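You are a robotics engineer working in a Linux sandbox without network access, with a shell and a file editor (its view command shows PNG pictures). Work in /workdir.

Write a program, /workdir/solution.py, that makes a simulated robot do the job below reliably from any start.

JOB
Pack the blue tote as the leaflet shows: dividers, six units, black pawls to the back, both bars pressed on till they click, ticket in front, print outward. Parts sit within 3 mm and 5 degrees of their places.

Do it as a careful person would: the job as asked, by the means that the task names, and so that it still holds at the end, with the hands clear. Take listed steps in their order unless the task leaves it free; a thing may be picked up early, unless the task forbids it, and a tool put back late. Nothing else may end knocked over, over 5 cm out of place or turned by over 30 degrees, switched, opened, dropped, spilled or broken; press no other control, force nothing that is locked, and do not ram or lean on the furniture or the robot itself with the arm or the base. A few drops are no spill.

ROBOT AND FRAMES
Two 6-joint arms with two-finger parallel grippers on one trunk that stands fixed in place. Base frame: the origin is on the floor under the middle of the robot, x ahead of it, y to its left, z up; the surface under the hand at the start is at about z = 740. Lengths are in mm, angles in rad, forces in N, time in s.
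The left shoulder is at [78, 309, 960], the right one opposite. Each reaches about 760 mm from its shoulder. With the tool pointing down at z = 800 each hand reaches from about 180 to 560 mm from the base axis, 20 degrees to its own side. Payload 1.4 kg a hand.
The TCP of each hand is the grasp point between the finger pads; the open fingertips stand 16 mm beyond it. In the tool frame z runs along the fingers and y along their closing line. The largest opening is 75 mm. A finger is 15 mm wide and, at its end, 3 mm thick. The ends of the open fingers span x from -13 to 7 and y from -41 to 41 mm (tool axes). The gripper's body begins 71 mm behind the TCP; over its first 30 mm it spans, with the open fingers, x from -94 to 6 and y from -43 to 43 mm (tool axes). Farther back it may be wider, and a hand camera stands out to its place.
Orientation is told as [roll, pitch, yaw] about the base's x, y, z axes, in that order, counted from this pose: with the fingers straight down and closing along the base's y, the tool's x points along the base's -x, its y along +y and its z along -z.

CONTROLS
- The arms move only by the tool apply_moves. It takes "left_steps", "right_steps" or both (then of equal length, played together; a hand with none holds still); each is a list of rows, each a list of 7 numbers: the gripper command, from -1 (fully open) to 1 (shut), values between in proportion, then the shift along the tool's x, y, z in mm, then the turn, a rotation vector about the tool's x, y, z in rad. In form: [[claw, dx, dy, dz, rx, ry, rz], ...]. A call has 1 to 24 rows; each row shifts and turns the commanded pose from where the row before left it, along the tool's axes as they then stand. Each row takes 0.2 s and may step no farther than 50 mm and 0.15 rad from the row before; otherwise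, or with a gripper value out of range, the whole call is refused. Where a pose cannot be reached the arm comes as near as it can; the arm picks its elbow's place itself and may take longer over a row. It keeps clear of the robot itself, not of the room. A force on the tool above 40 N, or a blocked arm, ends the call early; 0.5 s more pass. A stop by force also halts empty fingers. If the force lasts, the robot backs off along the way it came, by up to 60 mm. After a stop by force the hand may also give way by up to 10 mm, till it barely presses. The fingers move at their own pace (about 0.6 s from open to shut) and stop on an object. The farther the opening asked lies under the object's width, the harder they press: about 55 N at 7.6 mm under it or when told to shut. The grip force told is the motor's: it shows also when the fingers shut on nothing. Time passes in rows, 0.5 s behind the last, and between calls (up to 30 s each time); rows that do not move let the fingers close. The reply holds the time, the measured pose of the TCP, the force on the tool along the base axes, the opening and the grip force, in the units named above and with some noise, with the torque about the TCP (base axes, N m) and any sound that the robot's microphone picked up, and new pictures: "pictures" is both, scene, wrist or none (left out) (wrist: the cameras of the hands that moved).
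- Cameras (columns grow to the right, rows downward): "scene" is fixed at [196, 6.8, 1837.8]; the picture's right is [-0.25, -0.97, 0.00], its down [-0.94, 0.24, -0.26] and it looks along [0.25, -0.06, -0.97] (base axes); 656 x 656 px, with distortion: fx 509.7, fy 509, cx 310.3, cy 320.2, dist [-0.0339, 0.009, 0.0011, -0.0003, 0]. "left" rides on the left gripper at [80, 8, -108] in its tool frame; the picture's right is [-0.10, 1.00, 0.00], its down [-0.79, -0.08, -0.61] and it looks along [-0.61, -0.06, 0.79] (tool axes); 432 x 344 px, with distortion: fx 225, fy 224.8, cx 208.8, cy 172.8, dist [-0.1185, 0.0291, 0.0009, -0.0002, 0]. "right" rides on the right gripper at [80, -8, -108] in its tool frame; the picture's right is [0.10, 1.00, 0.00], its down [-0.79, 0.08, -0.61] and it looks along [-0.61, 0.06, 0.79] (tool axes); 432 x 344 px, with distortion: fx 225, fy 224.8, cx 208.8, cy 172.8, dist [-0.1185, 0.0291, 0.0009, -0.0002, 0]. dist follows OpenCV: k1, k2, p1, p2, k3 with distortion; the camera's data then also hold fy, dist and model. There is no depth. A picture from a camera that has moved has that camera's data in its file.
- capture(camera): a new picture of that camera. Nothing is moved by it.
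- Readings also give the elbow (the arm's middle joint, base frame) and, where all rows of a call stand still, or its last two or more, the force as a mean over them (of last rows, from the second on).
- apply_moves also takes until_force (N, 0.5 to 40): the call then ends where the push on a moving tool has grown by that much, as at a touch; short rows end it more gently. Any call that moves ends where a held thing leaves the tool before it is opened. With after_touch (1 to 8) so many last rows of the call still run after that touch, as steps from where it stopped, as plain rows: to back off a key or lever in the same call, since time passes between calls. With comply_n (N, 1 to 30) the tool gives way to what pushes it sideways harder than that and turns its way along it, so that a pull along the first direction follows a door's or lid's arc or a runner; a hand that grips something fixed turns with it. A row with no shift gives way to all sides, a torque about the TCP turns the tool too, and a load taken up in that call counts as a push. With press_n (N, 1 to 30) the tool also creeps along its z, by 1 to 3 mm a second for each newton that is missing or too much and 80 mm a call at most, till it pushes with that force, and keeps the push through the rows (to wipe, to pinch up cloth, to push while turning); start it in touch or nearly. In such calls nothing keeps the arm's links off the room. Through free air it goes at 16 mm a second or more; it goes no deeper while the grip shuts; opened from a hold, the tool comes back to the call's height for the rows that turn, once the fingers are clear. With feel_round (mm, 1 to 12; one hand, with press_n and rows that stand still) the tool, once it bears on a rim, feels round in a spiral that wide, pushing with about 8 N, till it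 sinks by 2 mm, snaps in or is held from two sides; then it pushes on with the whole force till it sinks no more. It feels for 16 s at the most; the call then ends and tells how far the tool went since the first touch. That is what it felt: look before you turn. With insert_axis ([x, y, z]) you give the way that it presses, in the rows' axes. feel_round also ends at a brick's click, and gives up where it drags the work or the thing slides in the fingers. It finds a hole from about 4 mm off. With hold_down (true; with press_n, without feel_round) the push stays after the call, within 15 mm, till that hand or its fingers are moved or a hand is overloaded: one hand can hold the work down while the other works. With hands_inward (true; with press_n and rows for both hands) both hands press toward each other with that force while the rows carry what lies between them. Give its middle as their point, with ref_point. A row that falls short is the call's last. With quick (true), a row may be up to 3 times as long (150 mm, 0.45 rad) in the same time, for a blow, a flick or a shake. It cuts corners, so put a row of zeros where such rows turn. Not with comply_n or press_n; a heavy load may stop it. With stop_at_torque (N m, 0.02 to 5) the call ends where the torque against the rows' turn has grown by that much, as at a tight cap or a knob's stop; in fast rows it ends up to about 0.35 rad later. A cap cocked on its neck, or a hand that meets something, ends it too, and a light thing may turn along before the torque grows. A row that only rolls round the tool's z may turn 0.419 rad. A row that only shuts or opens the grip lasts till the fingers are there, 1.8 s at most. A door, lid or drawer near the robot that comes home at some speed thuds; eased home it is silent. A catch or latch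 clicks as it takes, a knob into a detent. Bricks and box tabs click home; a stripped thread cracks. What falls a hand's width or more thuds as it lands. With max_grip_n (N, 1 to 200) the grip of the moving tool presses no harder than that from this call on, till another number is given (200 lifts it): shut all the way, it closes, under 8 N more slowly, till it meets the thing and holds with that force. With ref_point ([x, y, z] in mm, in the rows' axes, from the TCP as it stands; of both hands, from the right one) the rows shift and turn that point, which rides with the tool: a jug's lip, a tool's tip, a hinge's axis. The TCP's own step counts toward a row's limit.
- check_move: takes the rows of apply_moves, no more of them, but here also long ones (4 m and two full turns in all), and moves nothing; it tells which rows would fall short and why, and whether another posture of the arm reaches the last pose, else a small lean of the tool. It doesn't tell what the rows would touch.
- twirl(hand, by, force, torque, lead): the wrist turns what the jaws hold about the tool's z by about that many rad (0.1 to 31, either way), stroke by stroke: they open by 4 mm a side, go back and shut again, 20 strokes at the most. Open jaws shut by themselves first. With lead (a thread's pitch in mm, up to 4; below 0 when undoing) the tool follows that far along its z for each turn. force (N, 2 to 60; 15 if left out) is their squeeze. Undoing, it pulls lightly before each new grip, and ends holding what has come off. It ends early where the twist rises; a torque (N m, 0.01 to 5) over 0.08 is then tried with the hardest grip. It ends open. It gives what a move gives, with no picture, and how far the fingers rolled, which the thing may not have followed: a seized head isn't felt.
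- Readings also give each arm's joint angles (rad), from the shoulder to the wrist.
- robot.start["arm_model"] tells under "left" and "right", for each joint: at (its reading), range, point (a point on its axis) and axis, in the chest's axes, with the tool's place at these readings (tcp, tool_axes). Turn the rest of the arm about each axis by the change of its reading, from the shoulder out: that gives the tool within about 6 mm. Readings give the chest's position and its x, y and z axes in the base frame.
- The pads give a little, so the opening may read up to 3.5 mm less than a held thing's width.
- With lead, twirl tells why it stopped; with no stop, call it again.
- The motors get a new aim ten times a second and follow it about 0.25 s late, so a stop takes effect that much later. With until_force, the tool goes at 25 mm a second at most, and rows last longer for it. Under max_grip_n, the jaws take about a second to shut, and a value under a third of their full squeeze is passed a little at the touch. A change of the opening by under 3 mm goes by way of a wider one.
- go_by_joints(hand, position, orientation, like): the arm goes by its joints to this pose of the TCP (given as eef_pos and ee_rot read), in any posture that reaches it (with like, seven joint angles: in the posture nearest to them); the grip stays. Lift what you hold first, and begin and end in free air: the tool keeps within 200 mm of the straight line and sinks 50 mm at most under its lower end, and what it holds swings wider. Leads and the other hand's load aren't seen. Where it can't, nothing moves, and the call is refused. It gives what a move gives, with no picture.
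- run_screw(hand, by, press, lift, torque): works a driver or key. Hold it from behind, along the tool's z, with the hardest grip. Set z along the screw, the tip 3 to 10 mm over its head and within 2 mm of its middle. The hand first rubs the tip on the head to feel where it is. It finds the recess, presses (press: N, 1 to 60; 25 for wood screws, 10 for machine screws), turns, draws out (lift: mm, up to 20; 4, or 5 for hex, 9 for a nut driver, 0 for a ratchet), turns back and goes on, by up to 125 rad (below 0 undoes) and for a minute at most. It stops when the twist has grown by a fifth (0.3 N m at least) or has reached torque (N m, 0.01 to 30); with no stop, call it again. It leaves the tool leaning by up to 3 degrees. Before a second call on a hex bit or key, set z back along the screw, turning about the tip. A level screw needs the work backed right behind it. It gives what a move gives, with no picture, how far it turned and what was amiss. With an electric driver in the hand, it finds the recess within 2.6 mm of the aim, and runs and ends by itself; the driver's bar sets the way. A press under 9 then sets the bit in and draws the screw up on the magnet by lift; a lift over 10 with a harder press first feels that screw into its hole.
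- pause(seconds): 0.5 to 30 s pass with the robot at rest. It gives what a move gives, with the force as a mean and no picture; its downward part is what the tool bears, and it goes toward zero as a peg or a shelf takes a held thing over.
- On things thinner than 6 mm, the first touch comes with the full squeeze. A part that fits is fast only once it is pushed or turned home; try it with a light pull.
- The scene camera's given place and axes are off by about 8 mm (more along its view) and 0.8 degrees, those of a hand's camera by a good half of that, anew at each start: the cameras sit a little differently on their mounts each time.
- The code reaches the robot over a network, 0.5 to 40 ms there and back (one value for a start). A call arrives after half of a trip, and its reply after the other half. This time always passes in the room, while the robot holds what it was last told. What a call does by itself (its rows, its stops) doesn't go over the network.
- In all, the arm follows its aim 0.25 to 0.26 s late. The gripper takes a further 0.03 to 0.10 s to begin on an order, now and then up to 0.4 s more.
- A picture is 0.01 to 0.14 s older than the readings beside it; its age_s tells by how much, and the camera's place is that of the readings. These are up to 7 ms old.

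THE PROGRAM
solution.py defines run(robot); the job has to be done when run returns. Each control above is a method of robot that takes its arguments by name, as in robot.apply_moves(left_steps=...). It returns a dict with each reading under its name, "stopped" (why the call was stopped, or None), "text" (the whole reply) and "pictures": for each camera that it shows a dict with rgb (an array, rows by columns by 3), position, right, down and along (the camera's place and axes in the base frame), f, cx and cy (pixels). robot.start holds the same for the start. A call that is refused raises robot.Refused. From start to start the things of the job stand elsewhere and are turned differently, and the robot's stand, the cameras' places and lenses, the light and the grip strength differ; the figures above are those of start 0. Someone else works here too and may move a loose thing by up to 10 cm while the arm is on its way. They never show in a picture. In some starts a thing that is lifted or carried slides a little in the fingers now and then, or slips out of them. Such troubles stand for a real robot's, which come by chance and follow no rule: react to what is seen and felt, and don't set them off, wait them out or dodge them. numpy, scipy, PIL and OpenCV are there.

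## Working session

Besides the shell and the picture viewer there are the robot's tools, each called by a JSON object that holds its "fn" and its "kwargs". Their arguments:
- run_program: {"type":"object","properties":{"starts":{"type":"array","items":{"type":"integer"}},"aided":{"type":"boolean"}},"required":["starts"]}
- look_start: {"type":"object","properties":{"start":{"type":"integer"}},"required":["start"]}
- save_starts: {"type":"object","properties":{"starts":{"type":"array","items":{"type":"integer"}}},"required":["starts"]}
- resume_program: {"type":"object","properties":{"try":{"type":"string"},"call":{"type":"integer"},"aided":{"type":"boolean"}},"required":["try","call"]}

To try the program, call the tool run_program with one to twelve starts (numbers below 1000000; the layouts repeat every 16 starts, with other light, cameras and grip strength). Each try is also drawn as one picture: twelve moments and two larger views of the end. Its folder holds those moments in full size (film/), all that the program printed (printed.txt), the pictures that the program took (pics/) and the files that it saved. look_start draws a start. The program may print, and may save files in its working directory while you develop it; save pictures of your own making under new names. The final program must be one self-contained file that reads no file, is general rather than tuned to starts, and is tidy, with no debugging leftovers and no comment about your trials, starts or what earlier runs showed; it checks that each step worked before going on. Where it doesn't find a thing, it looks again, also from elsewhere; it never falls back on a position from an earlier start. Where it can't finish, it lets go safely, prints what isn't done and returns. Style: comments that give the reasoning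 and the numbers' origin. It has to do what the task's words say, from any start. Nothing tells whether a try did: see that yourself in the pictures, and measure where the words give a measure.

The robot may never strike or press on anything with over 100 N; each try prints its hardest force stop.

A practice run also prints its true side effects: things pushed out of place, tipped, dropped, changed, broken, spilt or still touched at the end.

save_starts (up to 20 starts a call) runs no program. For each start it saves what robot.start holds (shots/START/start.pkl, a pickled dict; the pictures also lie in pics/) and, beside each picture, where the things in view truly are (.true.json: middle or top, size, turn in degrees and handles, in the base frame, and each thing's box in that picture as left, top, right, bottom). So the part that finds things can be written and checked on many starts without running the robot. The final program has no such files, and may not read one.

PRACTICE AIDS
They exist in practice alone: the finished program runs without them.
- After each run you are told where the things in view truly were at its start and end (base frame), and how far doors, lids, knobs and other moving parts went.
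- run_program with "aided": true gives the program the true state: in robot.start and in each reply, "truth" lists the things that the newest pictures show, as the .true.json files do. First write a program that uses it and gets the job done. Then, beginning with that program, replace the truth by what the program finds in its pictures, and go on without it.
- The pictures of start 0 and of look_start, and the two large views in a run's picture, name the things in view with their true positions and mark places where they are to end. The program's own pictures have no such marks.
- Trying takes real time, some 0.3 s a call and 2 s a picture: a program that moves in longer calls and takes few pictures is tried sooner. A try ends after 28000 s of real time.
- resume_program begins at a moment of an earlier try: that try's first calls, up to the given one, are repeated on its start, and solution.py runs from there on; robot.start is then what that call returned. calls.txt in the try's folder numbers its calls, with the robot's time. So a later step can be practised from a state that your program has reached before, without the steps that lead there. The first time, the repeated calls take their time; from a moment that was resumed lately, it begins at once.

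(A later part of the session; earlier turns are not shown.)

View /workdir/v/a.png

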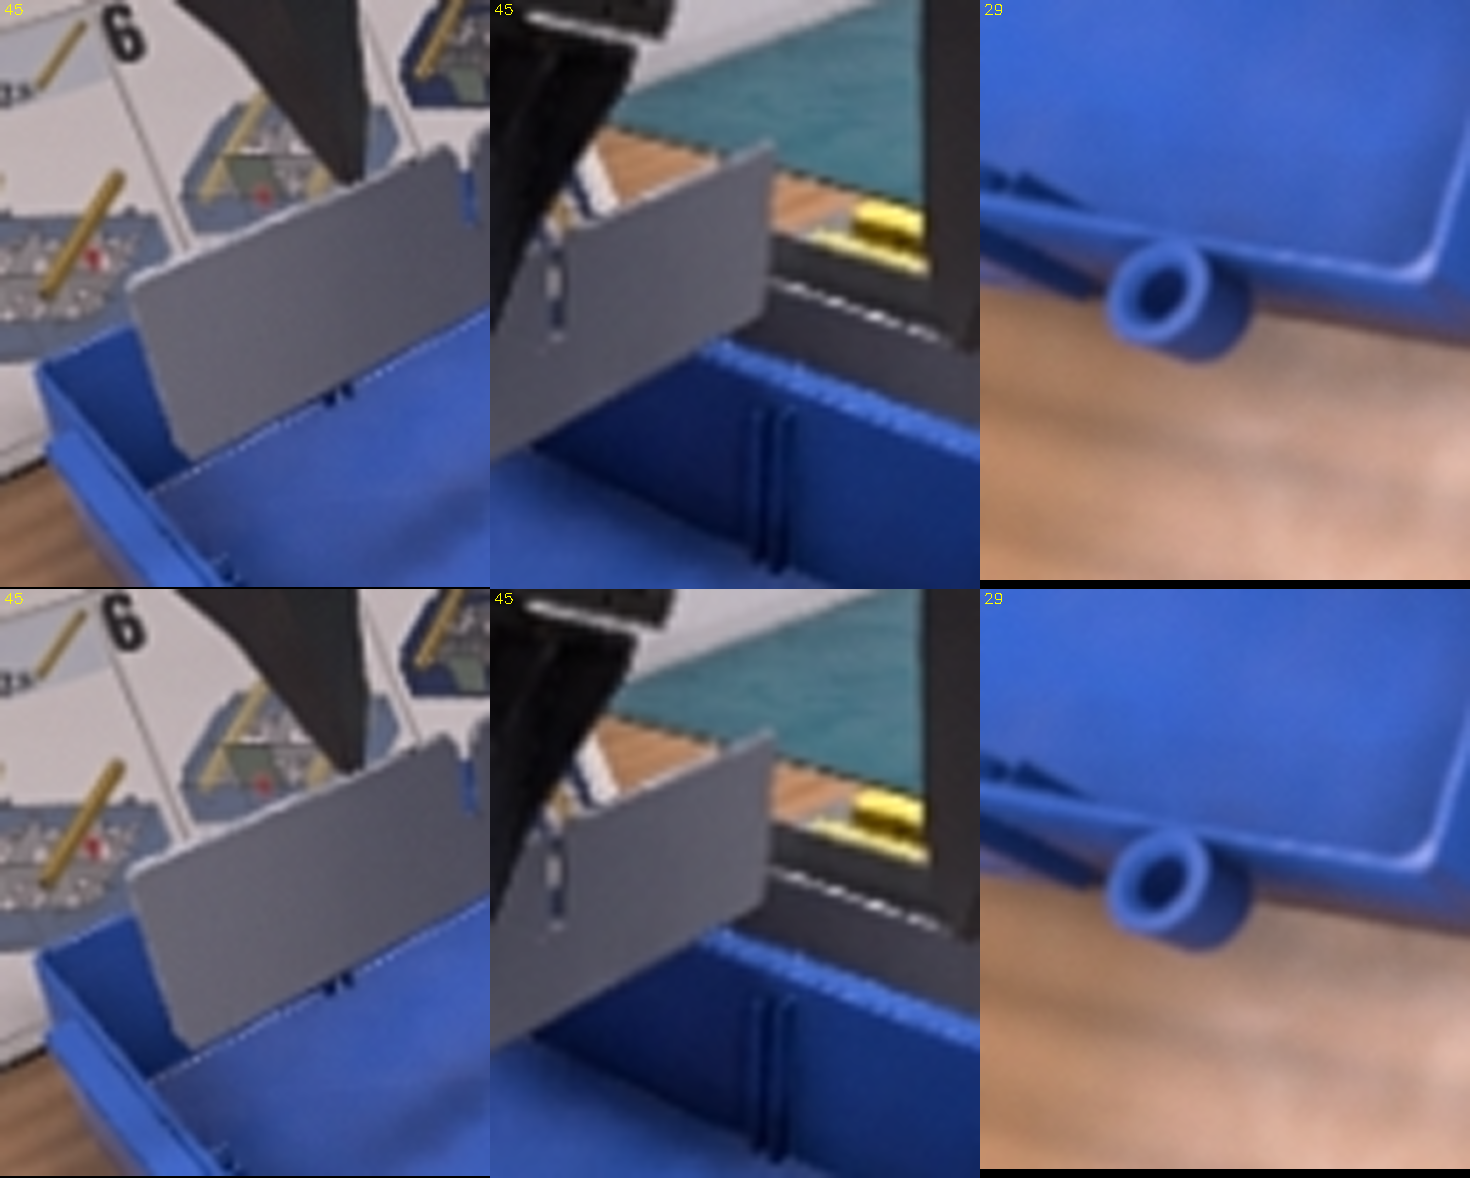

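```bash
cd /workdir; wc -l src/*.py dev/*.py; cat src/a_geom.py src/b_shapes.py
```

```text
   200 src/a_geom.py
   293 src/b_shapes.py
   318 src/c_vision.py
   314 src/d_arm.py
   140 src/e_bench.py
    83 src/e_parts.py
   150 src/f_find.py
   176 src/g_hands.py
   179 src/h_job.py
    26 dev/arr.py
    18 dev/bench.py
    35 dev/cal0.py
    37 dev/cal1.py
    37 dev/cal2.py
    26 dev/cal7.py
     8 dev/crop.py
    38 dev/data.py
    26 dev/e1.py
    28 dev/e2.py
    20 dev/e3.py
    19 dev/e4.py
    46 dev/e5.py
    11 dev/e6.py
    16 dev/e7.py
    24 dev/e8.py
    26 dev/e9.py
    23 dev/esterr.py
    48 dev/exp_head.py
    47 dev/fing0.py
    36 dev/fit.py
    30 dev/free.py
     2 dev/full.py
    26 dev/k0.py
    39 dev/kin.py
    31 dev/kin_body.py
    11 dev/leaf.py
    34 dev/lib.py
   108 dev/log_head.py
    14 dev/mont.py
    21 dev/ortho.py
     7 dev/ov.py
    10 dev/pic.py
    19 dev/plan0.py
    10 dev/plan1.py
    19 dev/plan2.py
    23 dev/r1.py
    31 dev/rack0.py
    62 dev/rack1.py
    18 dev/scene0.py
    66 dev/sfm.py
    33 dev/snap.py
    13 dev/strokes.py
     4 dev/sub.py
    13 dev/t.py
    95 dev/tote0.py
    27 dev/tote1.py
    57 dev/tote2.py
    10 dev/tr.py
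    19 dev/unit0.py
    29 dev/unit1.py
    46 dev/vis0.py
    17 dev/x1.py
  3392 total
import collections
import contextlib
import functools
import itertools

import cv2
import numpy as np
from scipy.ndimage import gaussian_filter1d, maximum_filter1d
from scipy.spatial import ConvexHull
from scipy.spatial.transform import Rotation

# ----------------------------------------------------------------------------
# Poses (4 x 4 matrices, mm) and the arms' kinematics
# ----------------------------------------------------------------------------

DEG = np.pi / 180
DOWN = np.diag([-1.0, 1.0, -1.0])  # the tool's axes at roll = pitch = yaw = 0
UP = np.array([0.0, 0.0, 1.0])
SIDE = {"left": 1, "right": -1}


def rot(vector):
    return cv2.Rodrigues(np.array(vector, float))[0]


def rotvec(matrix):
    return Rotation.from_matrix(matrix).as_rotvec()


def pose(position=(0, 0, 0), axes=None):
    out = np.eye(4)
    out[:3, 3] = position
    if axes is not None:
        out[:3, :3] = axes
    return out


def flat(x, y, z, yaw=0.0):
    return pose((x, y, z), rot((0, 0, yaw)))


def inv(frame):
    return pose(-frame[:3, :3].T @ frame[:3, 3], frame[:3, :3].T)


def place(frame, points):
    return np.asarray(points, float) @ frame[:3, :3].T + frame[:3, 3]


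def shifted(frame, shift):
    return pose(frame[:3, 3] + shift, frame[:3, :3])


def yaw_of(frame):
    return np.arctan2(frame[1, 0], frame[0, 0])


def wrap(angle):
    return (angle + np.pi) % (2 * np.pi) - np.pi


def unit_vectors(vectors):
    return vectors / (np.linalg.norm(vectors, axis=-1, keepdims=True) + 1e-12)


def hand_axes(yaw, lean=0.0):
    """Tool axes with a level closing line; a positive lean points the fingers ahead."""
    return rot((0, 0, yaw)) @ rot((0, -lean, 0)) @ DOWN


# Link sizes: robot.start["arm_model"] turned back to all readings zero.
UPPER_ARM = 264.0
FOREARM = np.hypot(60.0, 245.0)
FOREARM_BEND = np.arctan2(60.0, 245.0)
WRIST_LINK = 74.0
WRIST_IN_TOOL = np.array([-44.0, 0.0, -166.3])  # where the last two axes cross
JOINT_LOW = np.array([-2.58, -1.535, 0.035, -1.535, 0.035, -2.059])
JOINT_HIGH = np.array([3.01, 2.059, 3.054, 1.535, 3.106, 2.059])
# A straight elbow (0.24) spans 516 mm. At 0.52 the span is 511 mm, and the
# command can still lead the joint by its friction.
ELBOW_LOW = 0.52


def shoulder(side):
    return np.array([60.0, 300.0 * side, 960.0])


def forward(side, joints):
    """The tool's pose, and a point on and the direction of each joint's axis."""
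    steps = [(0, 0, 0), (20, 0, 0), (0, 0, UPPER_ARM), (-60, 0, 245), (0, 0, WRIST_LINK), (0, 0, 0)]
    local = [(0, 0, -side), (0, 1, 0), (0, 1, 0), (0, 1, 0), (-side, 0, 0), (0, 1, 0)]
    at, axes = shoulder(side), np.eye(3)
    points, directions = np.zeros((6, 3)), np.zeros((6, 3))
    for k in range(6):
        at = at + axes @ steps[k]
        points[k], directions[k] = at, axes @ local[k]
        axes = axes @ rot(np.multiply(local[k], joints[k]))
    axes = axes @ np.array([[1, 0, 0], [0, 0, -side], [0, side, 0]])
    return pose(at - axes @ WRIST_IN_TOOL, axes), points, directions


def inverse(side, tool):
    """Joint angles with the elbow up, for one pose or an array of them. Beyond reach the
    elbow's angle falls below its range."""
    wrist = tool[..., :3, :3] @ WRIST_IN_TOOL + tool[..., :3, 3] - shoulder(side)
    swing = np.arctan2(wrist[..., 1], wrist[..., 0])
    out = np.stack([np.cos(swing), np.sin(swing), 0 * swing], -1)
    x, z = tool[..., :3, 0], tool[..., :3, 2]
    aside = np.arcsin(np.clip(z[..., 1] * out[..., 0] - z[..., 0] * out[..., 1], -1, 1))
    pitch = np.arctan2((z * out).sum(-1), z[..., 2]) % (2 * np.pi)
    ahead = (wrist * out).sum(-1) - 20 - WRIST_LINK * np.sin(pitch)
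    above = wrist[..., 2] - WRIST_LINK * np.cos(pitch)
    cosine = (ahead**2 + above**2 - UPPER_ARM**2 - FOREARM**2) / (2 * UPPER_ARM * FOREARM)
    bend = np.arccos(np.clip(cosine, -1, 1))
    lift = np.arctan2(ahead, above) - np.arctan2(
        FOREARM * np.sin(bend), UPPER_ARM + FOREARM * np.cos(bend))
    elbow = bend + FOREARM_BEND
    level = np.cos(pitch)[..., None] * out - np.sin(pitch)[..., None] * UP
    roll = np.arctan2((np.cross(level, x) * z).sum(-1), (level * x).sum(-1))
    return np.stack([-side * swing, lift, elbow - np.maximum(cosine - 1, 0), pitch - lift - elbow,
                     np.pi / 2 + side * aside, -side * roll], -1)


def joint_margin(joints):
    """How far the joints stay inside the range used here (rad; below 0: outside).

    0.04 rad at each end is left for the command's lead over the friction.
    """
    inside = np.minimum(joints - JOINT_LOW, JOINT_HIGH - joints).min(-1) - 0.04
    return np.minimum(inside, joints[..., 2] - ELBOW_LOW)


def gravity_torques(tool, points, directions):
    """Torque of the arm's own weight at each joint (N m), from rough link masses."""
    centres = [(points[1] + points[2]) / 2, (points[2] + points[3]) / 2, points[4],
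               place(tool, (-35, 0, -100))]
    torques = np.zeros(6)
    for centre, mass, last in zip(centres, (1.4, 1.0, 0.8, 0.7), (2, 3, 4, 6)):
        lever = centre - points[:last]
        torques[:last] += 9.81e-3 * mass * (
            lever[:, 0] * directions[:last, 1] - lever[:, 1] * directions[:last, 0])
    return torques


# ----------------------------------------------------------------------------
# One Kalman filter for everything that is not known exactly
# ----------------------------------------------------------------------------


class Belief:
    """Mean and covariance of all unknowns: the arms' errors and the things' poses.

    Frames report their pose together with a 6 x n matrix that tells how they
    move (shift at the origin, then turn) when the unknowns change.
    """

    def __init__(self):
        self.mean = np.zeros(0)
        self.cov = np.zeros((0, 0))

    def add(self, sigmas):
        block = slice(len(self.mean), len(self.mean) + len(sigmas))
        self.mean = np.r_[self.mean, np.zeros(len(sigmas))]
        self.cov = np.pad(self.cov, (0, len(sigmas)))
        self.reset(block, sigmas)
        return block

    def copy(self):
        return self.mean.copy(), self.cov.copy()

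    def restore(self, state):
        self.mean, self.cov = (part.copy() for part in state)

    def reset(self, block, sigmas):
        self.fade(block, np.zeros(len(sigmas)), sigmas)

    def fade(self, block, keep, sigmas):
        """Keep only a share of what is known of a block; the rest goes back to its prior."""
        self.mean[block] *= keep
        self.cov[block] *= keep[:, None]
        self.cov[:, block] *= keep
        self.loosen(block, np.sqrt(1 - keep**2) * sigmas)

    def loosen(self, block, sigmas):
        self.cov[block, block] += np.diag(np.square(sigmas))

    def tie(self, block, index, gains):
        """Let a block follow another unknown, besides its own spread."""
        self.cov[block] += np.outer(gains, self.cov[index])
        self.cov[:, block] += np.outer(self.cov[:, index], gains)

    def frame(self, parent, motion, nominal, block):
        """A frame that lies at nominal in its parent, but for the errors in block."""
        error = self.mean[block]
        frame = parent @ pose(nominal[:3, 3] + error[:3], rot(error[3:]) @ nominal[:3, :3])
        motion = np.zeros((6, len(self.mean))) if motion is None else motion.copy()
        axes = parent[:3, :3]
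        motion[:3, block] = np.c_[axes, np.cross(frame[:3, 3], axes.T).T]
        motion[3:, block] = np.c_[np.zeros((3, 3)), axes]
        return frame, motion


# ----------------------------------------------------------------------------
# Shapes: convex solids for what hides what, and edges to find in pictures
# ----------------------------------------------------------------------------

# Typical colours (RGB) in the cameras' pictures; only their hue and rough brightness count.
COLOURS = {"blue": (50, 90, 190), "grey": (120, 120, 124), "plate": (100, 100, 103),
           "white": (215, 205, 215), "yellow": (235, 200, 70), "black": (45, 45, 45),
           "green": (70, 130, 70), "wood": (180, 130, 100), "other": (150, 145, 145)}
MATERIAL = {name: k for k, name in enumerate(COLOURS)}
RGB = np.array(list(COLOURS.values()), float)


class Shape:
    """A rigid shape in its own frame."""

    def __init__(self):
        self.solids, self.materials, self.corners = [], [], []
        self.points, self.tangents = np.zeros((0, 3)), np.zeros((0, 3))
        self.weights, self.edge_ids = np.zeros(0), np.zeros(0, int)

    def hull(self, corners, material):
        corners = np.array(corners, float)
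        planes = np.unique(ConvexHull(corners).equations.round(4) + 0.0, axis=0)
        self.solids.append(planes[np.argsort(-planes[:, 2])])  # the top face comes first
        self.materials.append(MATERIAL[material])
        self.corners.append(corners)
        self.planes = np.concatenate(self.solids).astype(np.float32)
        self.firsts = np.cumsum([0] + [len(solid) for solid in self.solids[:-1]])
        self.low = np.concatenate(self.corners).min(0)
        self.high = np.concatenate(self.corners).max(0)

    def box(self, xs, ys, zs, material):
        self.hull(list(itertools.product(xs, ys, zs)), material)

    def prism(self, outline, zs, material):
        self.hull([(x, y, z) for x, y in outline for z in zs], material)

    def cylinder(self, x, y, radius, zs, material):
        self.prism(ring(x, y, radius, 12), zs, material)

    def add_edge(self, points, tangents, weight):
        """Samples on one edge err together, so a long edge counts as about three samples."""
        share = weight * min(1.0, 3 / len(points))
        self.edge_ids = np.r_[self.edge_ids, np.full(len(points), self.edge_ids.max(initial=-1) + 1)]
        self.points = np.r_[self.points, points]
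        self.tangents = np.r_[self.tangents, unit_vectors(tangents)]
        self.weights = np.r_[self.weights, np.full(len(points), share)]

    def line(self, start, end, weight=1.0, spacing=6.0):
        span = np.subtract(end, start, dtype=float)
        count = max(1, round(np.linalg.norm(span) / spacing))
        along = (np.arange(count)[:, None] + 0.5) / count
        self.add_edge(start + along * span, np.tile(span, (count, 1)), weight)

    def curve(self, points, weight=1.0):
        points = np.array(points, float)
        self.add_edge((points[1:] + points[:-1]) / 2, np.diff(points, axis=0), weight)

    def circle(self, x, y, z, radius, weight=1.0, count=16):
        points = np.c_[ring(x, y, radius, count), np.full(count, z)]
        self.add_edge(points, np.roll(points, -1, 0) - np.roll(points, 1, 0), 2 * weight)

    def trace(self, origin, rays):
        """Where each ray first enters the shape (in ray lengths), the material there,
        and whether that is a top face."""
        depth = np.full(len(rays), np.inf)
        material, top = np.zeros(len(rays), int), np.zeros(len(rays), bool)
        slabs = (np.array([self.low, self.high]) - origin)[:, None] / (rays + 1e-9)
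        near = np.nonzero(np.maximum(slabs.min(0).max(1), 0) < slabs.max(0).min(1))[0]
        if len(near):
            slope = rays[near].astype(np.float32) @ self.planes[:, :3].T
            slope[slope == 0] = 1e-9
            reach = -(self.planes[:, :3] @ origin.astype(np.float32) + self.planes[:, 3]) / slope
            enter = np.maximum.reduceat(np.where(slope < 0, reach, -np.inf), self.firsts, 1)
            leave = np.minimum.reduceat(np.where(slope > 0, reach, np.inf), self.firsts, 1)
            enter[(enter >= leave) | (enter < 0)] = np.inf
            first, rows = enter.argmin(1), np.arange(len(near))
            depth[near] = enter[rows, first]
            material[near] = np.array(self.materials)[first]
            top[near] = reach[rows, self.firsts[first]] == enter[rows, first]
        return depth, material, top

    def outline(self):
        """Points on the solids' edges, some 6 mm apart."""
        points = []
        for corners in self.corners:
            pairs = {pair for face in ConvexHull(corners).simplices
                     for pair in itertools.combinations(sorted(face), 2)}
            for a, b in corners[list(pairs)]:
                points.append(np.linspace(a, b, int(np.linalg.norm(b - a) / 6) + 2))
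        points = np.concatenate(points)
        return points[np.unique(np.round(points / 3), axis=0, return_index=True)[1]]

    def distance(self, points):
        """A lower bound of each point's distance from the shape (below 0: inside)."""
        heights = points @ self.planes[:, :3].T + self.planes[:, 3]
        return np.maximum.reduceat(heights, self.firsts, 1).min(1)


def ring(x, y, radius, count):
    angles = np.arange(count) * 2 * np.pi / count
    return np.c_[x + radius * np.cos(angles), y + radius * np.sin(angles)]


def finger_shape(sign, carriage):
    """A finger in the tool's frame, at opening 0: a blade that thickens toward its root.

    The corners were triangulated from the hand cameras' pictures at several openings.
    The finger on the camera's side has its carriage in front.
    """
    shape, mirror = Shape(), np.array([1, sign, 1])
    tip, bend = (6, 2.9, 16.5), (6.3, 7.5, -10.9)
    knee, top = ((5.5, 24, -48.5), (3.1, 25.7, -68)) if carriage else ((6.4, 24.9, -53.1), (6.4, 25, -61.2))
    heel, flank, root = (-7, -0.3, 14), (-29.4, 1, -10.9), (-75, 3.6, -62)
    shape.hull(mirror * [tip, (6, 0, 16.5), heel, (-7, 2.4, 14), bend, (6.3, 0, -10.9), flank,
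                         (-29.4, 6.5, -10.9)], "black")
    shape.hull(mirror * [bend, (6.3, 0, -10.9), flank, knee, top, (top[0], 2, top[2]), root,
                         (-75, *top[1:]), (-75, 2, top[2])], "black")
    for start, end in ((tip, bend), (bend, knee), (knee, top), (heel, root), (top, (-30, *top[1:]))):
        trim = 0.1 * np.subtract(end, start)
        shape.line(mirror * (start + trim), mirror * (end - trim), spacing=3)
    if carriage:
        shape.box((1, 5), (-35 * sign, 20 * sign), (-70, -61.6), "black")
        shape.line((5, -35 * sign, -70), (5, -35 * sign, -66), spacing=2)
    return shape


def palm_shape(side):
    """The gripper's body (sizes from the task), the wrist, and the camera on its stalk."""
    shape = Shape()
    shape.box((-94, 1), (-43, 43), (-101, -70.5), "black")
    shape.line((1, -32 * side, -70.5), (1, -5 * side, -70.5), spacing=3)
    shape.cylinder(-44, 0, 33, (-200, -101), "black")
    shape.box((-20, 80), (8 * side - 9, 8 * side + 9), (-132, -116), "black")
    shape.hull(place(pose((80, 8 * side, -108), rot((0, -0.657, 0))),
                     list(itertools.product((-14, 14), (-14, 14), (-26, -1)))), "black")
    return shape


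TABLE_Z = 740.0  # given in the task

# The tote, measured on close-up pictures. Its frame lies in the middle of its
# underside, x toward the back (the leaflet), y to the left.
TOTE_X, TOTE_Y, TOTE_RIM = 106.0, 134.4, 64.0
WALL, FLOOR = 2.5, 4.0
SLOT_Y, SLOT_TOP, POCKET_TOP = 44.5, 58.0, 55.0
SOCKET_X, SOCKET_Y = 114.0, 89.0


def tote_shape():
    shape = Shape()
    shape.box((-TOTE_X, TOTE_X), (-TOTE_Y, TOTE_Y), (0, FLOOR), "blue")
    in_x, in_y = TOTE_X - WALL, TOTE_Y - WALL
    for s in (1, -1):
        shape.box((s * in_x, s * TOTE_X), (-TOTE_Y, TOTE_Y), (0, TOTE_RIM), "blue")
        shape.box((-TOTE_X, TOTE_X), (s * in_y, s * TOTE_Y), (0, TOTE_RIM), "blue")
        shape.line((s * TOTE_X, -128, TOTE_RIM), (s * TOTE_X, 128, TOTE_RIM), 1.5, 8)
        shape.line((s * in_x, -126, TOTE_RIM), (s * in_x, 126, TOTE_RIM), 0.5, 8)
        shape.line((-98, s * in_y, TOTE_RIM), (98, s * in_y, TOTE_RIM), 0.5, 8)
        shape.box((-70, 70), (s * TOTE_Y, s * 144.6), (59, TOTE_RIM), "blue")  # the handle
        shape.line((-66, s * 144.6, TOTE_RIM), (66, s * 144.6, TOTE_RIM), 0.7, 8)
        shape.box((-112, -TOTE_X), (s * 32, s * 41), (10, POCKET_TOP), "blue")  # the pocket's side
        shape.box((-5, 5), (s * 126.5, s * in_y), (FLOOR, SLOT_TOP), "blue")  # ribs
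        for t in (1, -1):
            shape.box((s * 98, s * in_x), (t * 39.5, t * 49.5), (FLOOR, SLOT_TOP), "blue")
            shape.line((t * 74, s * TOTE_Y, TOTE_RIM), (t * 102, s * TOTE_Y, TOTE_RIM), 0.7, 7)
            shape.line((t * 70, s * 137, TOTE_RIM), (t * 70, s * 143, TOTE_RIM), 0.4, 3)
            shape.line((s * 105.7, t * 134.1, 10), (s * 105.7, t * 134.1, 58), 0.3, 8)
            shape.cylinder(s * SOCKET_X, t * SOCKET_Y, 8.2, (48, TOTE_RIM), "blue")
            shape.circle(s * SOCKET_X, t * SOCKET_Y, TOTE_RIM, 8.2)
            shape.circle(s * SOCKET_X, t * SOCKET_Y, TOTE_RIM, 4.1, 0.7, 12)
    shape.box((-112, -TOTE_X), (-41, 41), (10, 19), "blue")
    return shape


# A unit's frame lies under its tube, x toward the side of the pawl.
UNIT_TOP, UNIT_BODY, TUBE_RADIUS = 54.0, 28.5, 12.6
PAWL = (28.3, -18.8)


def unit_shape():
    shape, radius = Shape(), 32.3
    angles = np.linspace(-np.pi / 2, np.pi / 2, 13)
    arc = radius * np.c_[np.cos(angles), np.sin(angles)]
    front = np.array([(-38.2, radius), (-43.7, 18), (-45.2, 0), (-44.7, -20), (-49.3, -radius)])
    shape.prism(np.r_[arc, front[:4], [(-44.7, -radius)]], (13.5, UNIT_BODY), "white")
    shape.prism([front[3], front[4], (-40, -radius)], (13.5, UNIT_BODY), "white")
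    front = np.c_[[np.interp(np.arange(13) / 3, range(5), column) for column in front.T]].T
    for z, weight in ((UNIT_BODY, 1.0), (13.5, 0.5)):
        for outline in (arc[:7], arc[6:], front):
            shape.curve(np.c_[outline, np.full(len(outline), z)], weight)
        for s in (1, -1):
            shape.line((-34, s * radius, z), (-2, s * radius, z), weight, 4)
    for (x, y), top, outer, inner in (((0, 0), UNIT_TOP + 0.5, TUBE_RADIUS, 10.65), (PAWL, 35.9, 13.5, 11.7)):
        shape.cylinder(x, y, outer, (UNIT_BODY, top), "white")
        shape.cylinder(x, y, inner, (top - 1, top + 0.05), "grey")  # the dark hollow
        shape.circle(x, y, top, outer, 0.5)
        shape.circle(x, y, top, inner)
    shape.cylinder(*PAWL, 8.5, (35, 36.0), "black")
    return shape


# The frames of dividers and ticket lie in the middle of their lower edges, x along them.
LONG, SHORT, DIVIDER_HEIGHT, DIVIDER_THICKNESS = 262.0, 205.0, 50.0, 3.0
TICKET_SIZE, TICKET_THICKNESS = 74.0, 2.0


def divider_shape(length):
    """The long divider has two notches from above, a short one has one from below."""
    shape, end, half, top = Shape(), length / 2, DIVIDER_THICKNESS / 2, DIVIDER_HEIGHT
    notches = [-SLOT_Y, SLOT_Y] if length == LONG else [0.0]
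    mouth = top if length == LONG else 0.0
    ends = np.reshape([-end, *(x + d for x in notches for d in (-2, 2)), end], (-1, 2))
    shape.box((-end, end), (-half, half), (top / 2, top - mouth), "grey")
    for xs in ends:
        shape.box(xs, (-half, half), (top / 2, mouth), "grey")
    for y in (half, -half):
        for low, high in ends:
            shape.line((low + 5, y, top), (high - 5, y, top))
            shape.line((low + 5, y, 0), (high - 5, y, 0), 0.3, 9)
        for s in (1, -1):
            shape.line((s * end, y, 14), (s * end, y, top - 2), 1.0, 4)
            for x in notches:
                shape.line((x + 2 * s, y, top / 2), (x + 2 * s, y, abs(mouth - 7)), 0.4, 4)
    return shape


def ticket_shape():
    """The print, with its green band on top, is on the side of +y."""
    shape, end, half, band = Shape(), TICKET_SIZE / 2, TICKET_THICKNESS / 2, 56.0
    shape.box((-end, end), (-half, half), (0, TICKET_SIZE), "white")
    shape.box((-end, end), (half, half + 0.05), (band, TICKET_SIZE - 0.3), "green")
    shape.line((-34, half, band), (34, half, band), 1.0, 5)
    for y in (half, -half):
        shape.line((-34, y, TICKET_SIZE), (34, y, TICKET_SIZE), 1.0, 5)
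        shape.line((-34, y, 0), (34, y, 0), 0.5, 5)
        for s in (1, -1):
            shape.line((s * end, y, 2), (s * end, y, band - 2), 1.0, 5)
            shape.line((s * end, y, band + 2), (s * end, y, TICKET_SIZE - 2), 0.5, 4)
    return shape


# A bar's frame lies in the middle of its underside, x along it.
BAR_END, BAR_WIDTH, BAR_HEIGHT, PIN_LENGTH = 124.0, 18.0, 12.0, 10.0


def bar_shape():
    shape, half, corner = Shape(), BAR_WIDTH / 2, 5.0
    angles = np.linspace(0, np.pi / 2, 4)
    quarter = np.c_[BAR_END - corner + corner * np.cos(angles), half - corner + corner * np.sin(angles)]
    nose = np.r_[quarter[::-1], quarter * [1, -1]]
    shape.prism(np.r_[nose, -nose], (0, BAR_HEIGHT), "yellow")
    for s in (1, -1):
        shape.cylinder(s * SOCKET_X, 0, 4.0, (-PIN_LENGTH, 0), "yellow")
        for z, weight in ((BAR_HEIGHT, 1.0), (0.0, 0.3)):
            shape.curve(np.c_[s * nose, np.full(len(nose), z)], weight)
            for t in (1, -1):
                shape.line((t * 3, s * half, z), (t * 116, s * half, z), 0.7 * weight, 7)
    return shape


# The rack's frame lies on the table under the middle of its plate, with the tote's axes.
RACK_TOP, CLIP_TOP = 12.0, 27.0
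RACK_FROM_TOTE = (-12.0, -272.5)
LONG_ROW, SHORT_ROWS, BAR_ROWS = 4.5, (80.5, 42.5), (-33.5, -73.5)
SHORT_X, TICKET_CLIP = 35.0, (-112.0, 59.5)


def rack_shape():
    shape, x, y = Shape(), 146.0, 98.0
    shape.box((-x, x), (-y, y), (2.5, RACK_TOP), "plate")
    for s in (1, -1):
        for z, weight in ((RACK_TOP, 1.0), (2.5, 0.4)):
            shape.line((s * x, -90, z), (s * x, 90, z), weight, 8)
            shape.line((-138, s * y, z), (138, s * y, z), weight, 10)
    for row, middle in itertools.product((LONG_ROW, *SHORT_ROWS), (-25, 96)):
        for s in (1, -1):
            shape.box((middle - 8, middle + 8), (row + s * 1.8, row + s * 4), (RACK_TOP, CLIP_TOP), "plate")
    for s in (1, -1):
        shape.box(TICKET_CLIP[0] + s * np.array([1.3, 4]), TICKET_CLIP[1] + np.array([-22.5, 22.5]),
                  (RACK_TOP, CLIP_TOP), "plate")
    return shape


def leaflet_shape():
    """The leaning board with its prop, in the tote's frame; only to keep clear of it."""
    shape = Shape()
    for x in range(149, 281, 12):
        shape.box((x, 300), (-285, 175), (0, 2 * (x + 6 - 147)), "other")
    return shape
```

```bash
cd /workdir; cat src/c_vision.py
```

```text
# ----------------------------------------------------------------------------
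# Seeing: fit the shapes' edges to a picture and update the belief
# ----------------------------------------------------------------------------


class Thing:
    """A rigid thing that stands in the room or rides with a carrier: a hand or the tote."""

    def __init__(self, belief, name, shape):
        self.belief, self.name, self.shape = belief, name, shape
        self.block = belief.add(np.zeros(6))
        self.carrier, self.nominal = None, None

    def put(self, frame, sigmas, carrier=None):
        """Forget the pose and start from frame, given in the room. The sigmas (mm and rad)
        count along the carrier's axes."""
        self.carrier = carrier
        self.nominal = inv(carrier.locate()[0]) @ frame if carrier else frame
        self.belief.reset(self.block, np.array(sigmas, float))

    def unsettle(self, sigmas):
        """It may have shifted and turned by so much: in a hand, about the fingertips."""
        lever = self.nominal[:3, 3] - (0, 0, 8) if isinstance(self.carrier, Arm) else np.zeros(3)
        spread = np.diag(np.array(sigmas, float))
        spread[:3, 3:] = np.cross(spread[3:, 3:], lever).T
        self.belief.cov[self.block, self.block] += spread @ spread.T

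    def locate(self):
        parent, motion = self.carrier.locate() if self.carrier else (np.eye(4), None)
        return self.belief.frame(parent, motion, self.nominal, self.block)

    @property
    def frame(self):
        return self.locate()[0]


class View:
    """One picture with its lens, and a function that locates its camera."""

    def __init__(self, picture, locate):
        self.image = picture["rgb"].astype(np.float32)
        self.focal = np.array([picture["f"], picture.get("fy", picture["f"])])
        self.centre = np.array([picture["cx"], picture["cy"]])
        self.dist = np.array(picture.get("dist", np.zeros(5)), float)
        self.locate = locate

    def pixels(self, local):
        """Pixels of points given in the camera's frame (OpenCV's lens model)."""
        x, y = np.moveaxis(local[..., :2] / np.maximum(local[..., 2:], 1e-3), -1, 0)
        k1, k2, p1, p2, k3 = self.dist
        r = np.minimum(x * x + y * y, 4.0)
        gain = 1 + r * (k1 + r * (k2 + r * k3))
        bent = [x * gain + 2 * p1 * x * y + p2 * (r + 2 * x * x),
                y * gain + 2 * p2 * x * y + p1 * (r + 2 * y * y)]
        return np.stack(bent, -1) * self.focal + self.centre

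    def project(self, points):
        return self.pixels(place(inv(self.locate()[0]), points))

    def inside(self, pixels, border=3):
        size = np.array(self.image.shape[1::-1])
        return ((pixels > border) & (pixels < size - 1 - border)).all(-1)

    def sample(self, pixels):
        maps = pixels.astype(np.float32).reshape(len(pixels), -1, 2)
        colours = cv2.remap(self.image, maps, None, cv2.INTER_CUBIC,
                            borderMode=cv2.BORDER_REPLICATE)
        return colours.reshape(pixels.shape[:-1] + (3,))


def camera_pose(picture):
    axes = np.array([picture["right"], picture["down"], picture["along"]], float).T
    return pose(picture["position"], Rotation.from_matrix(axes).as_matrix())


def trace_all(bodies, origin, rays):
    """Shape.trace over (shape, frame) pairs, with the table's wood under them all."""
    depth = np.where(rays[:, 2] < 0, (TABLE_Z - 1 - origin[2]) / (rays[:, 2] - 1e-9), np.inf)
    material = np.where(rays[:, 2] < 0, MATERIAL["wood"], MATERIAL["other"])
    top, owner = np.zeros(len(rays), bool), np.full(len(rays), -1)
    for k, (shape, frame) in enumerate(bodies):
        hit = shape.trace(place(inv(frame), origin), rays @ frame[:3, :3])
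        nearer = hit[0] < depth
        depth[nearer], material[nearer], top[nearer] = (part[nearer] for part in hit)
        owner[nearer] = k
    return depth, material, top, owner


class Edges:
    """The visible edge samples of some things in one view, and the picture across each."""

    STEP = 0.5  # px between the values of a profile

    def __init__(self, view, things, hiding):
        self.view, self.things = view, things
        camera = view.locate()[0]
        origin = camera[:3, 3]
        frames = [thing.frame for thing in things]
        self.owner = np.concatenate([np.full(len(t.shape.points), k) for k, t in enumerate(things)])
        self.local = np.concatenate([t.shape.points for t in things])
        self.weights = np.concatenate([t.shape.weights for t in things])
        points = np.concatenate([place(f, t.shape.points) for f, t in zip(frames, things)])
        tangents = np.concatenate([t.shape.tangents @ f[:3, :3].T for f, t in zip(frames, things)])
        seen_from = place(inv(camera), points)
        across = np.cross(unit_vectors(points - origin), tangents)
        # An edge that points nearly at the camera has no clear direction in the picture.
        keep = np.nonzero((seen_from[:, 2] > 25) & view.inside(view.pixels(seen_from))
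                          & (np.linalg.norm(across, axis=1) > 0.25))[0]
        points, tangents = points[keep], tangents[keep]
        across = unit_vectors(across[keep]) * seen_from[keep, 2:] / view.focal[0]  # one pixel

        # What lies on the edge, and 1.5 and 3.5 px to each side of it?
        rays = np.concatenate([points + k * across for k in (-1.5, 0, 1.5, -3.5, 3.5)]) - origin
        bodies = [(t.shape, f) for t, f in zip(things, frames)] + hiding
        depth, material, top, body = (part.reshape(5, -1) for part in trace_all(bodies, origin, rays))
        ahead = (1 - depth) * np.linalg.norm(points - origin, axis=1)  # mm in front of the edge
        own = body == self.owner[keep]
        clear = (ahead[1] < 1.5) & ((ahead < 8) | own).all(0) & (own[0] | own[2])
        # A faint edge within one colour is drowned by a change of colour close by.
        clear &= (material[0] != material[2]) | (material[3:] == material[0]).all(0)
        swap = (own[2] & ~own[0]) | (own[2] & (ahead[2] > ahead[0]))
        rows = np.arange(len(keep))
        inner, outer = np.where(swap, 2, 0), np.where(swap, 0, 2)
        self.choose_cues(material[inner, rows][clear], material[outer, rows][clear],
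                         top[inner, rows][clear], top[outer, rows][clear])
        keep, points = keep[clear], points[clear]
        self.owner, self.local, self.weights = self.owner[keep], self.local[keep], self.weights[keep]
        self.pixels = view.project(points)
        self.along = unit_vectors(view.project(points + 0.1 * tangents[clear]) - self.pixels)
        outward = view.project(points + np.where(swap, -1, 1)[clear, None] * across[clear]) - self.pixels
        self.normal = unit_vectors(outward - self.along * (outward * self.along).sum(1, keepdims=True))

    def choose_cues(self, inner, outer, inner_top, outer_top):
        """Between unlike hues, use the colour mix that is blind to the shading of the inner
        side. Between like hues use brightness, with its sign where that is known."""
        a, b = unit_vectors(RGB[inner]), unit_vectors(RGB[outer])
        alike = (a * b).sum(1, keepdims=True)
        # Yellow is so bright that it is better told from the other side, in light or shade.
        blind = np.where((inner == MATERIAL["yellow"])[:, None], b * alike - a, b - a * alike)
        self.by_hue = np.linalg.norm(blind, axis=1) > 0.15
        self.by_hue &= (inner != MATERIAL["black"]) & (outer != MATERIAL["black"])
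        self.mix = np.where(self.by_hue[:, None], unit_vectors(blind), a)
        ratio = np.log(RGB[outer].sum(1) / RGB[inner].sum(1))
        lit_from_above = (inner == outer) * (1.0 * outer_top - inner_top)
        self.sign = np.where(self.by_hue, 1, np.where(abs(ratio) > 0.5, np.sign(ratio), lit_from_above))

    def predict(self):
        """Each sample's offset from where its profile was taken, and its slope by the unknowns."""
        camera, camera_motion = self.view.locate()
        back = inv(camera)
        offsets = np.zeros(len(self.owner))
        slopes = np.zeros((len(self.owner), camera_motion.shape[1]))
        for k, thing in enumerate(self.things):
            mine = self.owner == k
            frame, motion = thing.locate()
            points = place(frame, self.local[mine])
            probes = place(back, points + 0.05 * np.r_[np.zeros((1, 3)), np.eye(3)][:, None])
            across = ((self.view.pixels(probes) - self.pixels[mine]) * self.normal[mine]).sum(-1)
            gradient = (across[1:] - across[0]).T / 0.05
            offsets[mine] = across[0]
            slopes[mine] = np.c_[gradient, np.cross(points, gradient)] @ (motion - camera_motion)
        return offsets, slopes

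    def measure(self, reach):
        """Profiles across the edges: score (0 to 1) tells how much a place looks like the
        edge, slope is the plain gradient, whose peak gives its place."""
        self.offsets = np.arange(-np.ceil(reach) - 3, np.ceil(reach) + 3.1, self.STEP)
        middle = self.pixels[:, None] + self.offsets[:, None] * self.normal[:, None]
        colours = np.mean([self.view.sample(middle + k * self.along[:, None]) for k in (-1.2, 0, 1.2)], 0)
        channel = (colours * self.mix[:, None]).sum(-1)
        bright = np.linalg.norm(colours, axis=-1) + 30
        cue = np.where(self.by_hue[:, None], channel / bright / 0.04, np.log(bright) / 0.07)
        score, self.slope = (
            np.where(self.sign[:, None] == 0, abs(change), change * self.sign[:, None])
            for change in (gaussian_filter1d(values, 0.8 / self.STEP, order=1, mode="nearest") / self.STEP
                           for values in (cue, channel)))
        self.score = np.tanh(np.maximum(score, 0)) * self.view.inside(middle, 1)
        peak = np.zeros(score.shape, bool)
        peak[:, 1:-1] = (self.slope[:, 1:-1] >= self.slope[:, :-2]) & (self.slope[:, 1:-1] > self.slope[:, 2:])
        self.score *= peak & (self.slope > 1.0)

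    def match(self, expected, width):
        """The best edge near each expected offset, and its score."""
        nearness = np.exp(-0.5 * ((self.offsets - expected[:, None]) / width) ** 2)
        best = np.clip((self.score * nearness).argmax(1), 1, len(self.offsets) - 2)
        rows = np.arange(len(best))
        before, at, after = (self.slope[rows, best + k] for k in (-1, 0, 1))
        fraction = np.clip(0.5 * (before - after) / np.minimum(before - 2 * at + after, -1e-6), -1, 1)
        return self.offsets[best] + self.STEP * fraction, self.score[rows, best]

    def search(self, spread, centre, scale, rng):
        """The likeliest draw from the prior, sought within some scale of the draw centre,
        at which the profiles were taken. spread turns draws into offsets (px).

        Annealing: draws are rated on blurred scores, and the best are shaken and
        rated again on sharper ones.
        """
        size = np.sqrt(np.mean(spread**2, 0))
        steps = rng.normal(size=(900, len(size))) * np.minimum(1.2, scale / (size + 1e-9))
        steps[0] = 0
        worth = np.where(self.by_hue, 1.0, 0.5) * np.sqrt(self.weights)
        worth *= 60 / worth.sum()  # a full match outweighs any draw that the prior allows
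        blur = max(min(size.max(), scale) / 4, 1.0)
        while True:
            cells = blur / self.STEP
            scores = gaussian_filter1d(maximum_filter1d(self.score, 2 * int(cells) + 1), cells * 0.6)
            index = np.rint((steps @ spread.T - self.offsets[0]) / self.STEP).astype(int)
            rating = scores[np.arange(len(scores)), np.clip(index, 0, len(self.offsets) - 1)] @ worth
            best = steps[np.argsort(0.5 * ((centre + steps) ** 2).sum(1) - rating)[:45]]
            if blur < 0.6:
                return best[0]
            shake = np.minimum(blur / (size + 1e-9), 0.6) * rng.normal(size=(855, len(size)))
            steps = np.r_[best, np.repeat(best, 19, 0) + shake * rng.uniform(0.3, 1.2, (855, 1))]
            blur *= 0.75


EDGE_SIGMA = 0.6  # px: with it a whole edge errs by 0.35 px, as rounded rims do
SURE = 0.72  # right fits find 0.7 to 0.9 of the edges, half-right ones under 0.6


class Fit:
    """One try to fit things to a view. The belief's mean is prior + root @ draw."""

    def __init__(self, belief, view, things, hiding, root, rng):
        prior = belief.mean.copy()
        self.draw, self.shares, self.rating = np.zeros(len(prior)), {}, 0.0
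        for scale in (np.inf, 5.0, 0.0, 0.0):  # px; edges are chosen anew after each stage
            belief.mean = prior + root @ self.draw
            self.edges = edges = Edges(view, things, hiding())
            if len(edges.owner) < 8:
                self.shares = {}
                break
            spread = edges.predict()[1] @ root
            doubt = np.percentile(np.linalg.norm(spread, axis=1), 90)
            if scale == np.inf:
                self.doubt = doubt
            if scale and doubt > 0.8:
                edges.measure(min(3.5 * min(doubt, scale) + 2, 110))
                axes = np.linalg.svd(spread, full_matrices=False)[2][:6 * len(things)]
                self.draw += axes.T @ edges.search(spread @ axes.T, axes @ self.draw, scale, rng)
            else:
                edges.measure(4)
            for width in (3.0, 2.0, 2.0, 1.4, 1.4) if scale else (1.4, 1.2, 1.0):
                belief.mean = prior + root @ self.draw
                self.refine(root, width)
            if doubt <= 0.8 and scale < np.inf:
                break
        belief.mean = prior

    def refine(self, root, width):
        """A robust Gauss-Newton step toward the edges found within width (px)."""
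        edges = self.edges
        expected, slopes = edges.predict()
        found, score = edges.match(expected, width)
        spread, self.miss = slopes @ root, found - expected
        weights = edges.weights * score / EDGE_SIGMA**2 / (1 + (self.miss / (0.6 * width)) ** 2) ** 2
        self.normal = np.eye(len(self.draw)) + spread.T @ (spread * weights[:, None])
        self.draw = np.linalg.solve(self.normal, spread.T @ (weights * (self.miss + spread @ self.draw)))
        self.good = (abs(self.miss) < 1.0) & (score > 0.3)
        self.shares = {}
        for k, thing in enumerate(edges.things):
            mine = edges.owner == k
            if mine.sum() >= 8:
                self.shares[thing] = np.average(self.good[mine], weights=edges.weights[mine])
        self.rating = np.average(self.good, weights=edges.weights) - self.draw @ self.draw / 300


def observe(belief, view, things, hiding, accept=0.5):
    """Update the belief from one picture, and give the share of edges found of each thing
    that is in view. Nothing changes unless all of those reach the share accept.

    hiding() lists the (shape, frame) pairs of all else that may cover an edge.
    """
    rng = np.random.default_rng(0)
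    values, vectors = np.linalg.eigh(belief.cov)
    root = vectors * np.sqrt(np.maximum(values, 0))
    fits = [Fit(belief, view, things, hiding, root, rng)]
    while len(fits) < 4 and fits[-1].shares and fits[-1].rating < SURE and fits[0].doubt > 2:
        fits.append(Fit(belief, view, things, hiding, root, rng))
    view.fit = best = max(fits, key=lambda fit: fit.rating)
    if best.shares and min(best.shares.values()) >= accept:
        belief.mean = belief.mean + root @ best.draw
        belief.cov = root @ np.linalg.solve(best.normal, root.T)
    return best.shares


def sweep(view, shape, height, centre, radius, yaws, bodies):
    """Coarse search for an upright shape whose frame lies at this height: its likeness (up
    to 1) and frame at the best few places within radius of centre, the best first.

    The picture is flattened onto the plane of the shape's middle and correlated with
    a rendering of the shape at centre, among the other bodies.
    """
    origin, cell = view.locate()[0][:3, 3], 2.0
    middle = np.r_[centre[:2], height + (shape.low[2] + shape.high[2]) / 2]
    size = np.linalg.norm(np.maximum(-shape.low, shape.high)[:2]) + 12
    half, extra = int(size / cell), int(radius / cell)
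    steps = cell * np.arange(-half - extra, half + extra + 1)
    points = middle + np.stack(np.meshgrid(steps, steps, [0.0], indexing="ij"), -1)[:, :, 0]
    pixels = view.project(points)
    ground = np.sqrt(np.maximum(view.sample(pixels), 0))  # the root tames highlights
    rays = points[extra:-extra, extra:-extra].reshape(-1, 3) - origin
    likeness = []
    for yaw in yaws:
        _, material, top, owner = trace_all([(shape, flat(*centre[:2], height, yaw))] + bodies, origin, rays)
        colours = np.sqrt(RGB[material] * np.where(top | (owner < 0), 1.0, 0.6)[:, None])
        template = cv2.GaussianBlur(colours.reshape(2 * half + 1, -1, 3).astype(np.float32), (0, 0), 0.8)
        mask = cv2.dilate((owner == 0).reshape(2 * half + 1, -1).astype(np.uint8), np.ones((11, 11)))
        likeness.append(cv2.matchTemplate(ground, template, cv2.TM_CCOEFF_NORMED, mask=mask))
    likeness = np.nan_to_num(np.array(likeness), posinf=0) * view.inside(pixels[half:-half, half:-half])
    best = likeness.max(0)
    apart = int(min(shape.high[:2] - shape.low[:2]) / cell) | 1
    peaks = np.argwhere((best == cv2.dilate(best, np.ones((apart, apart)))) & (best > 0))
    peaks = sorted(peaks, key=lambda peak: -best[tuple(peak)])[:12]
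    return [(best[i, j], flat(*(centre[:2] + cell * (np.array([i, j]) - extra)), height,
                              yaws[likeness[:, i, j].argmax()])) for i, j in peaks]
```

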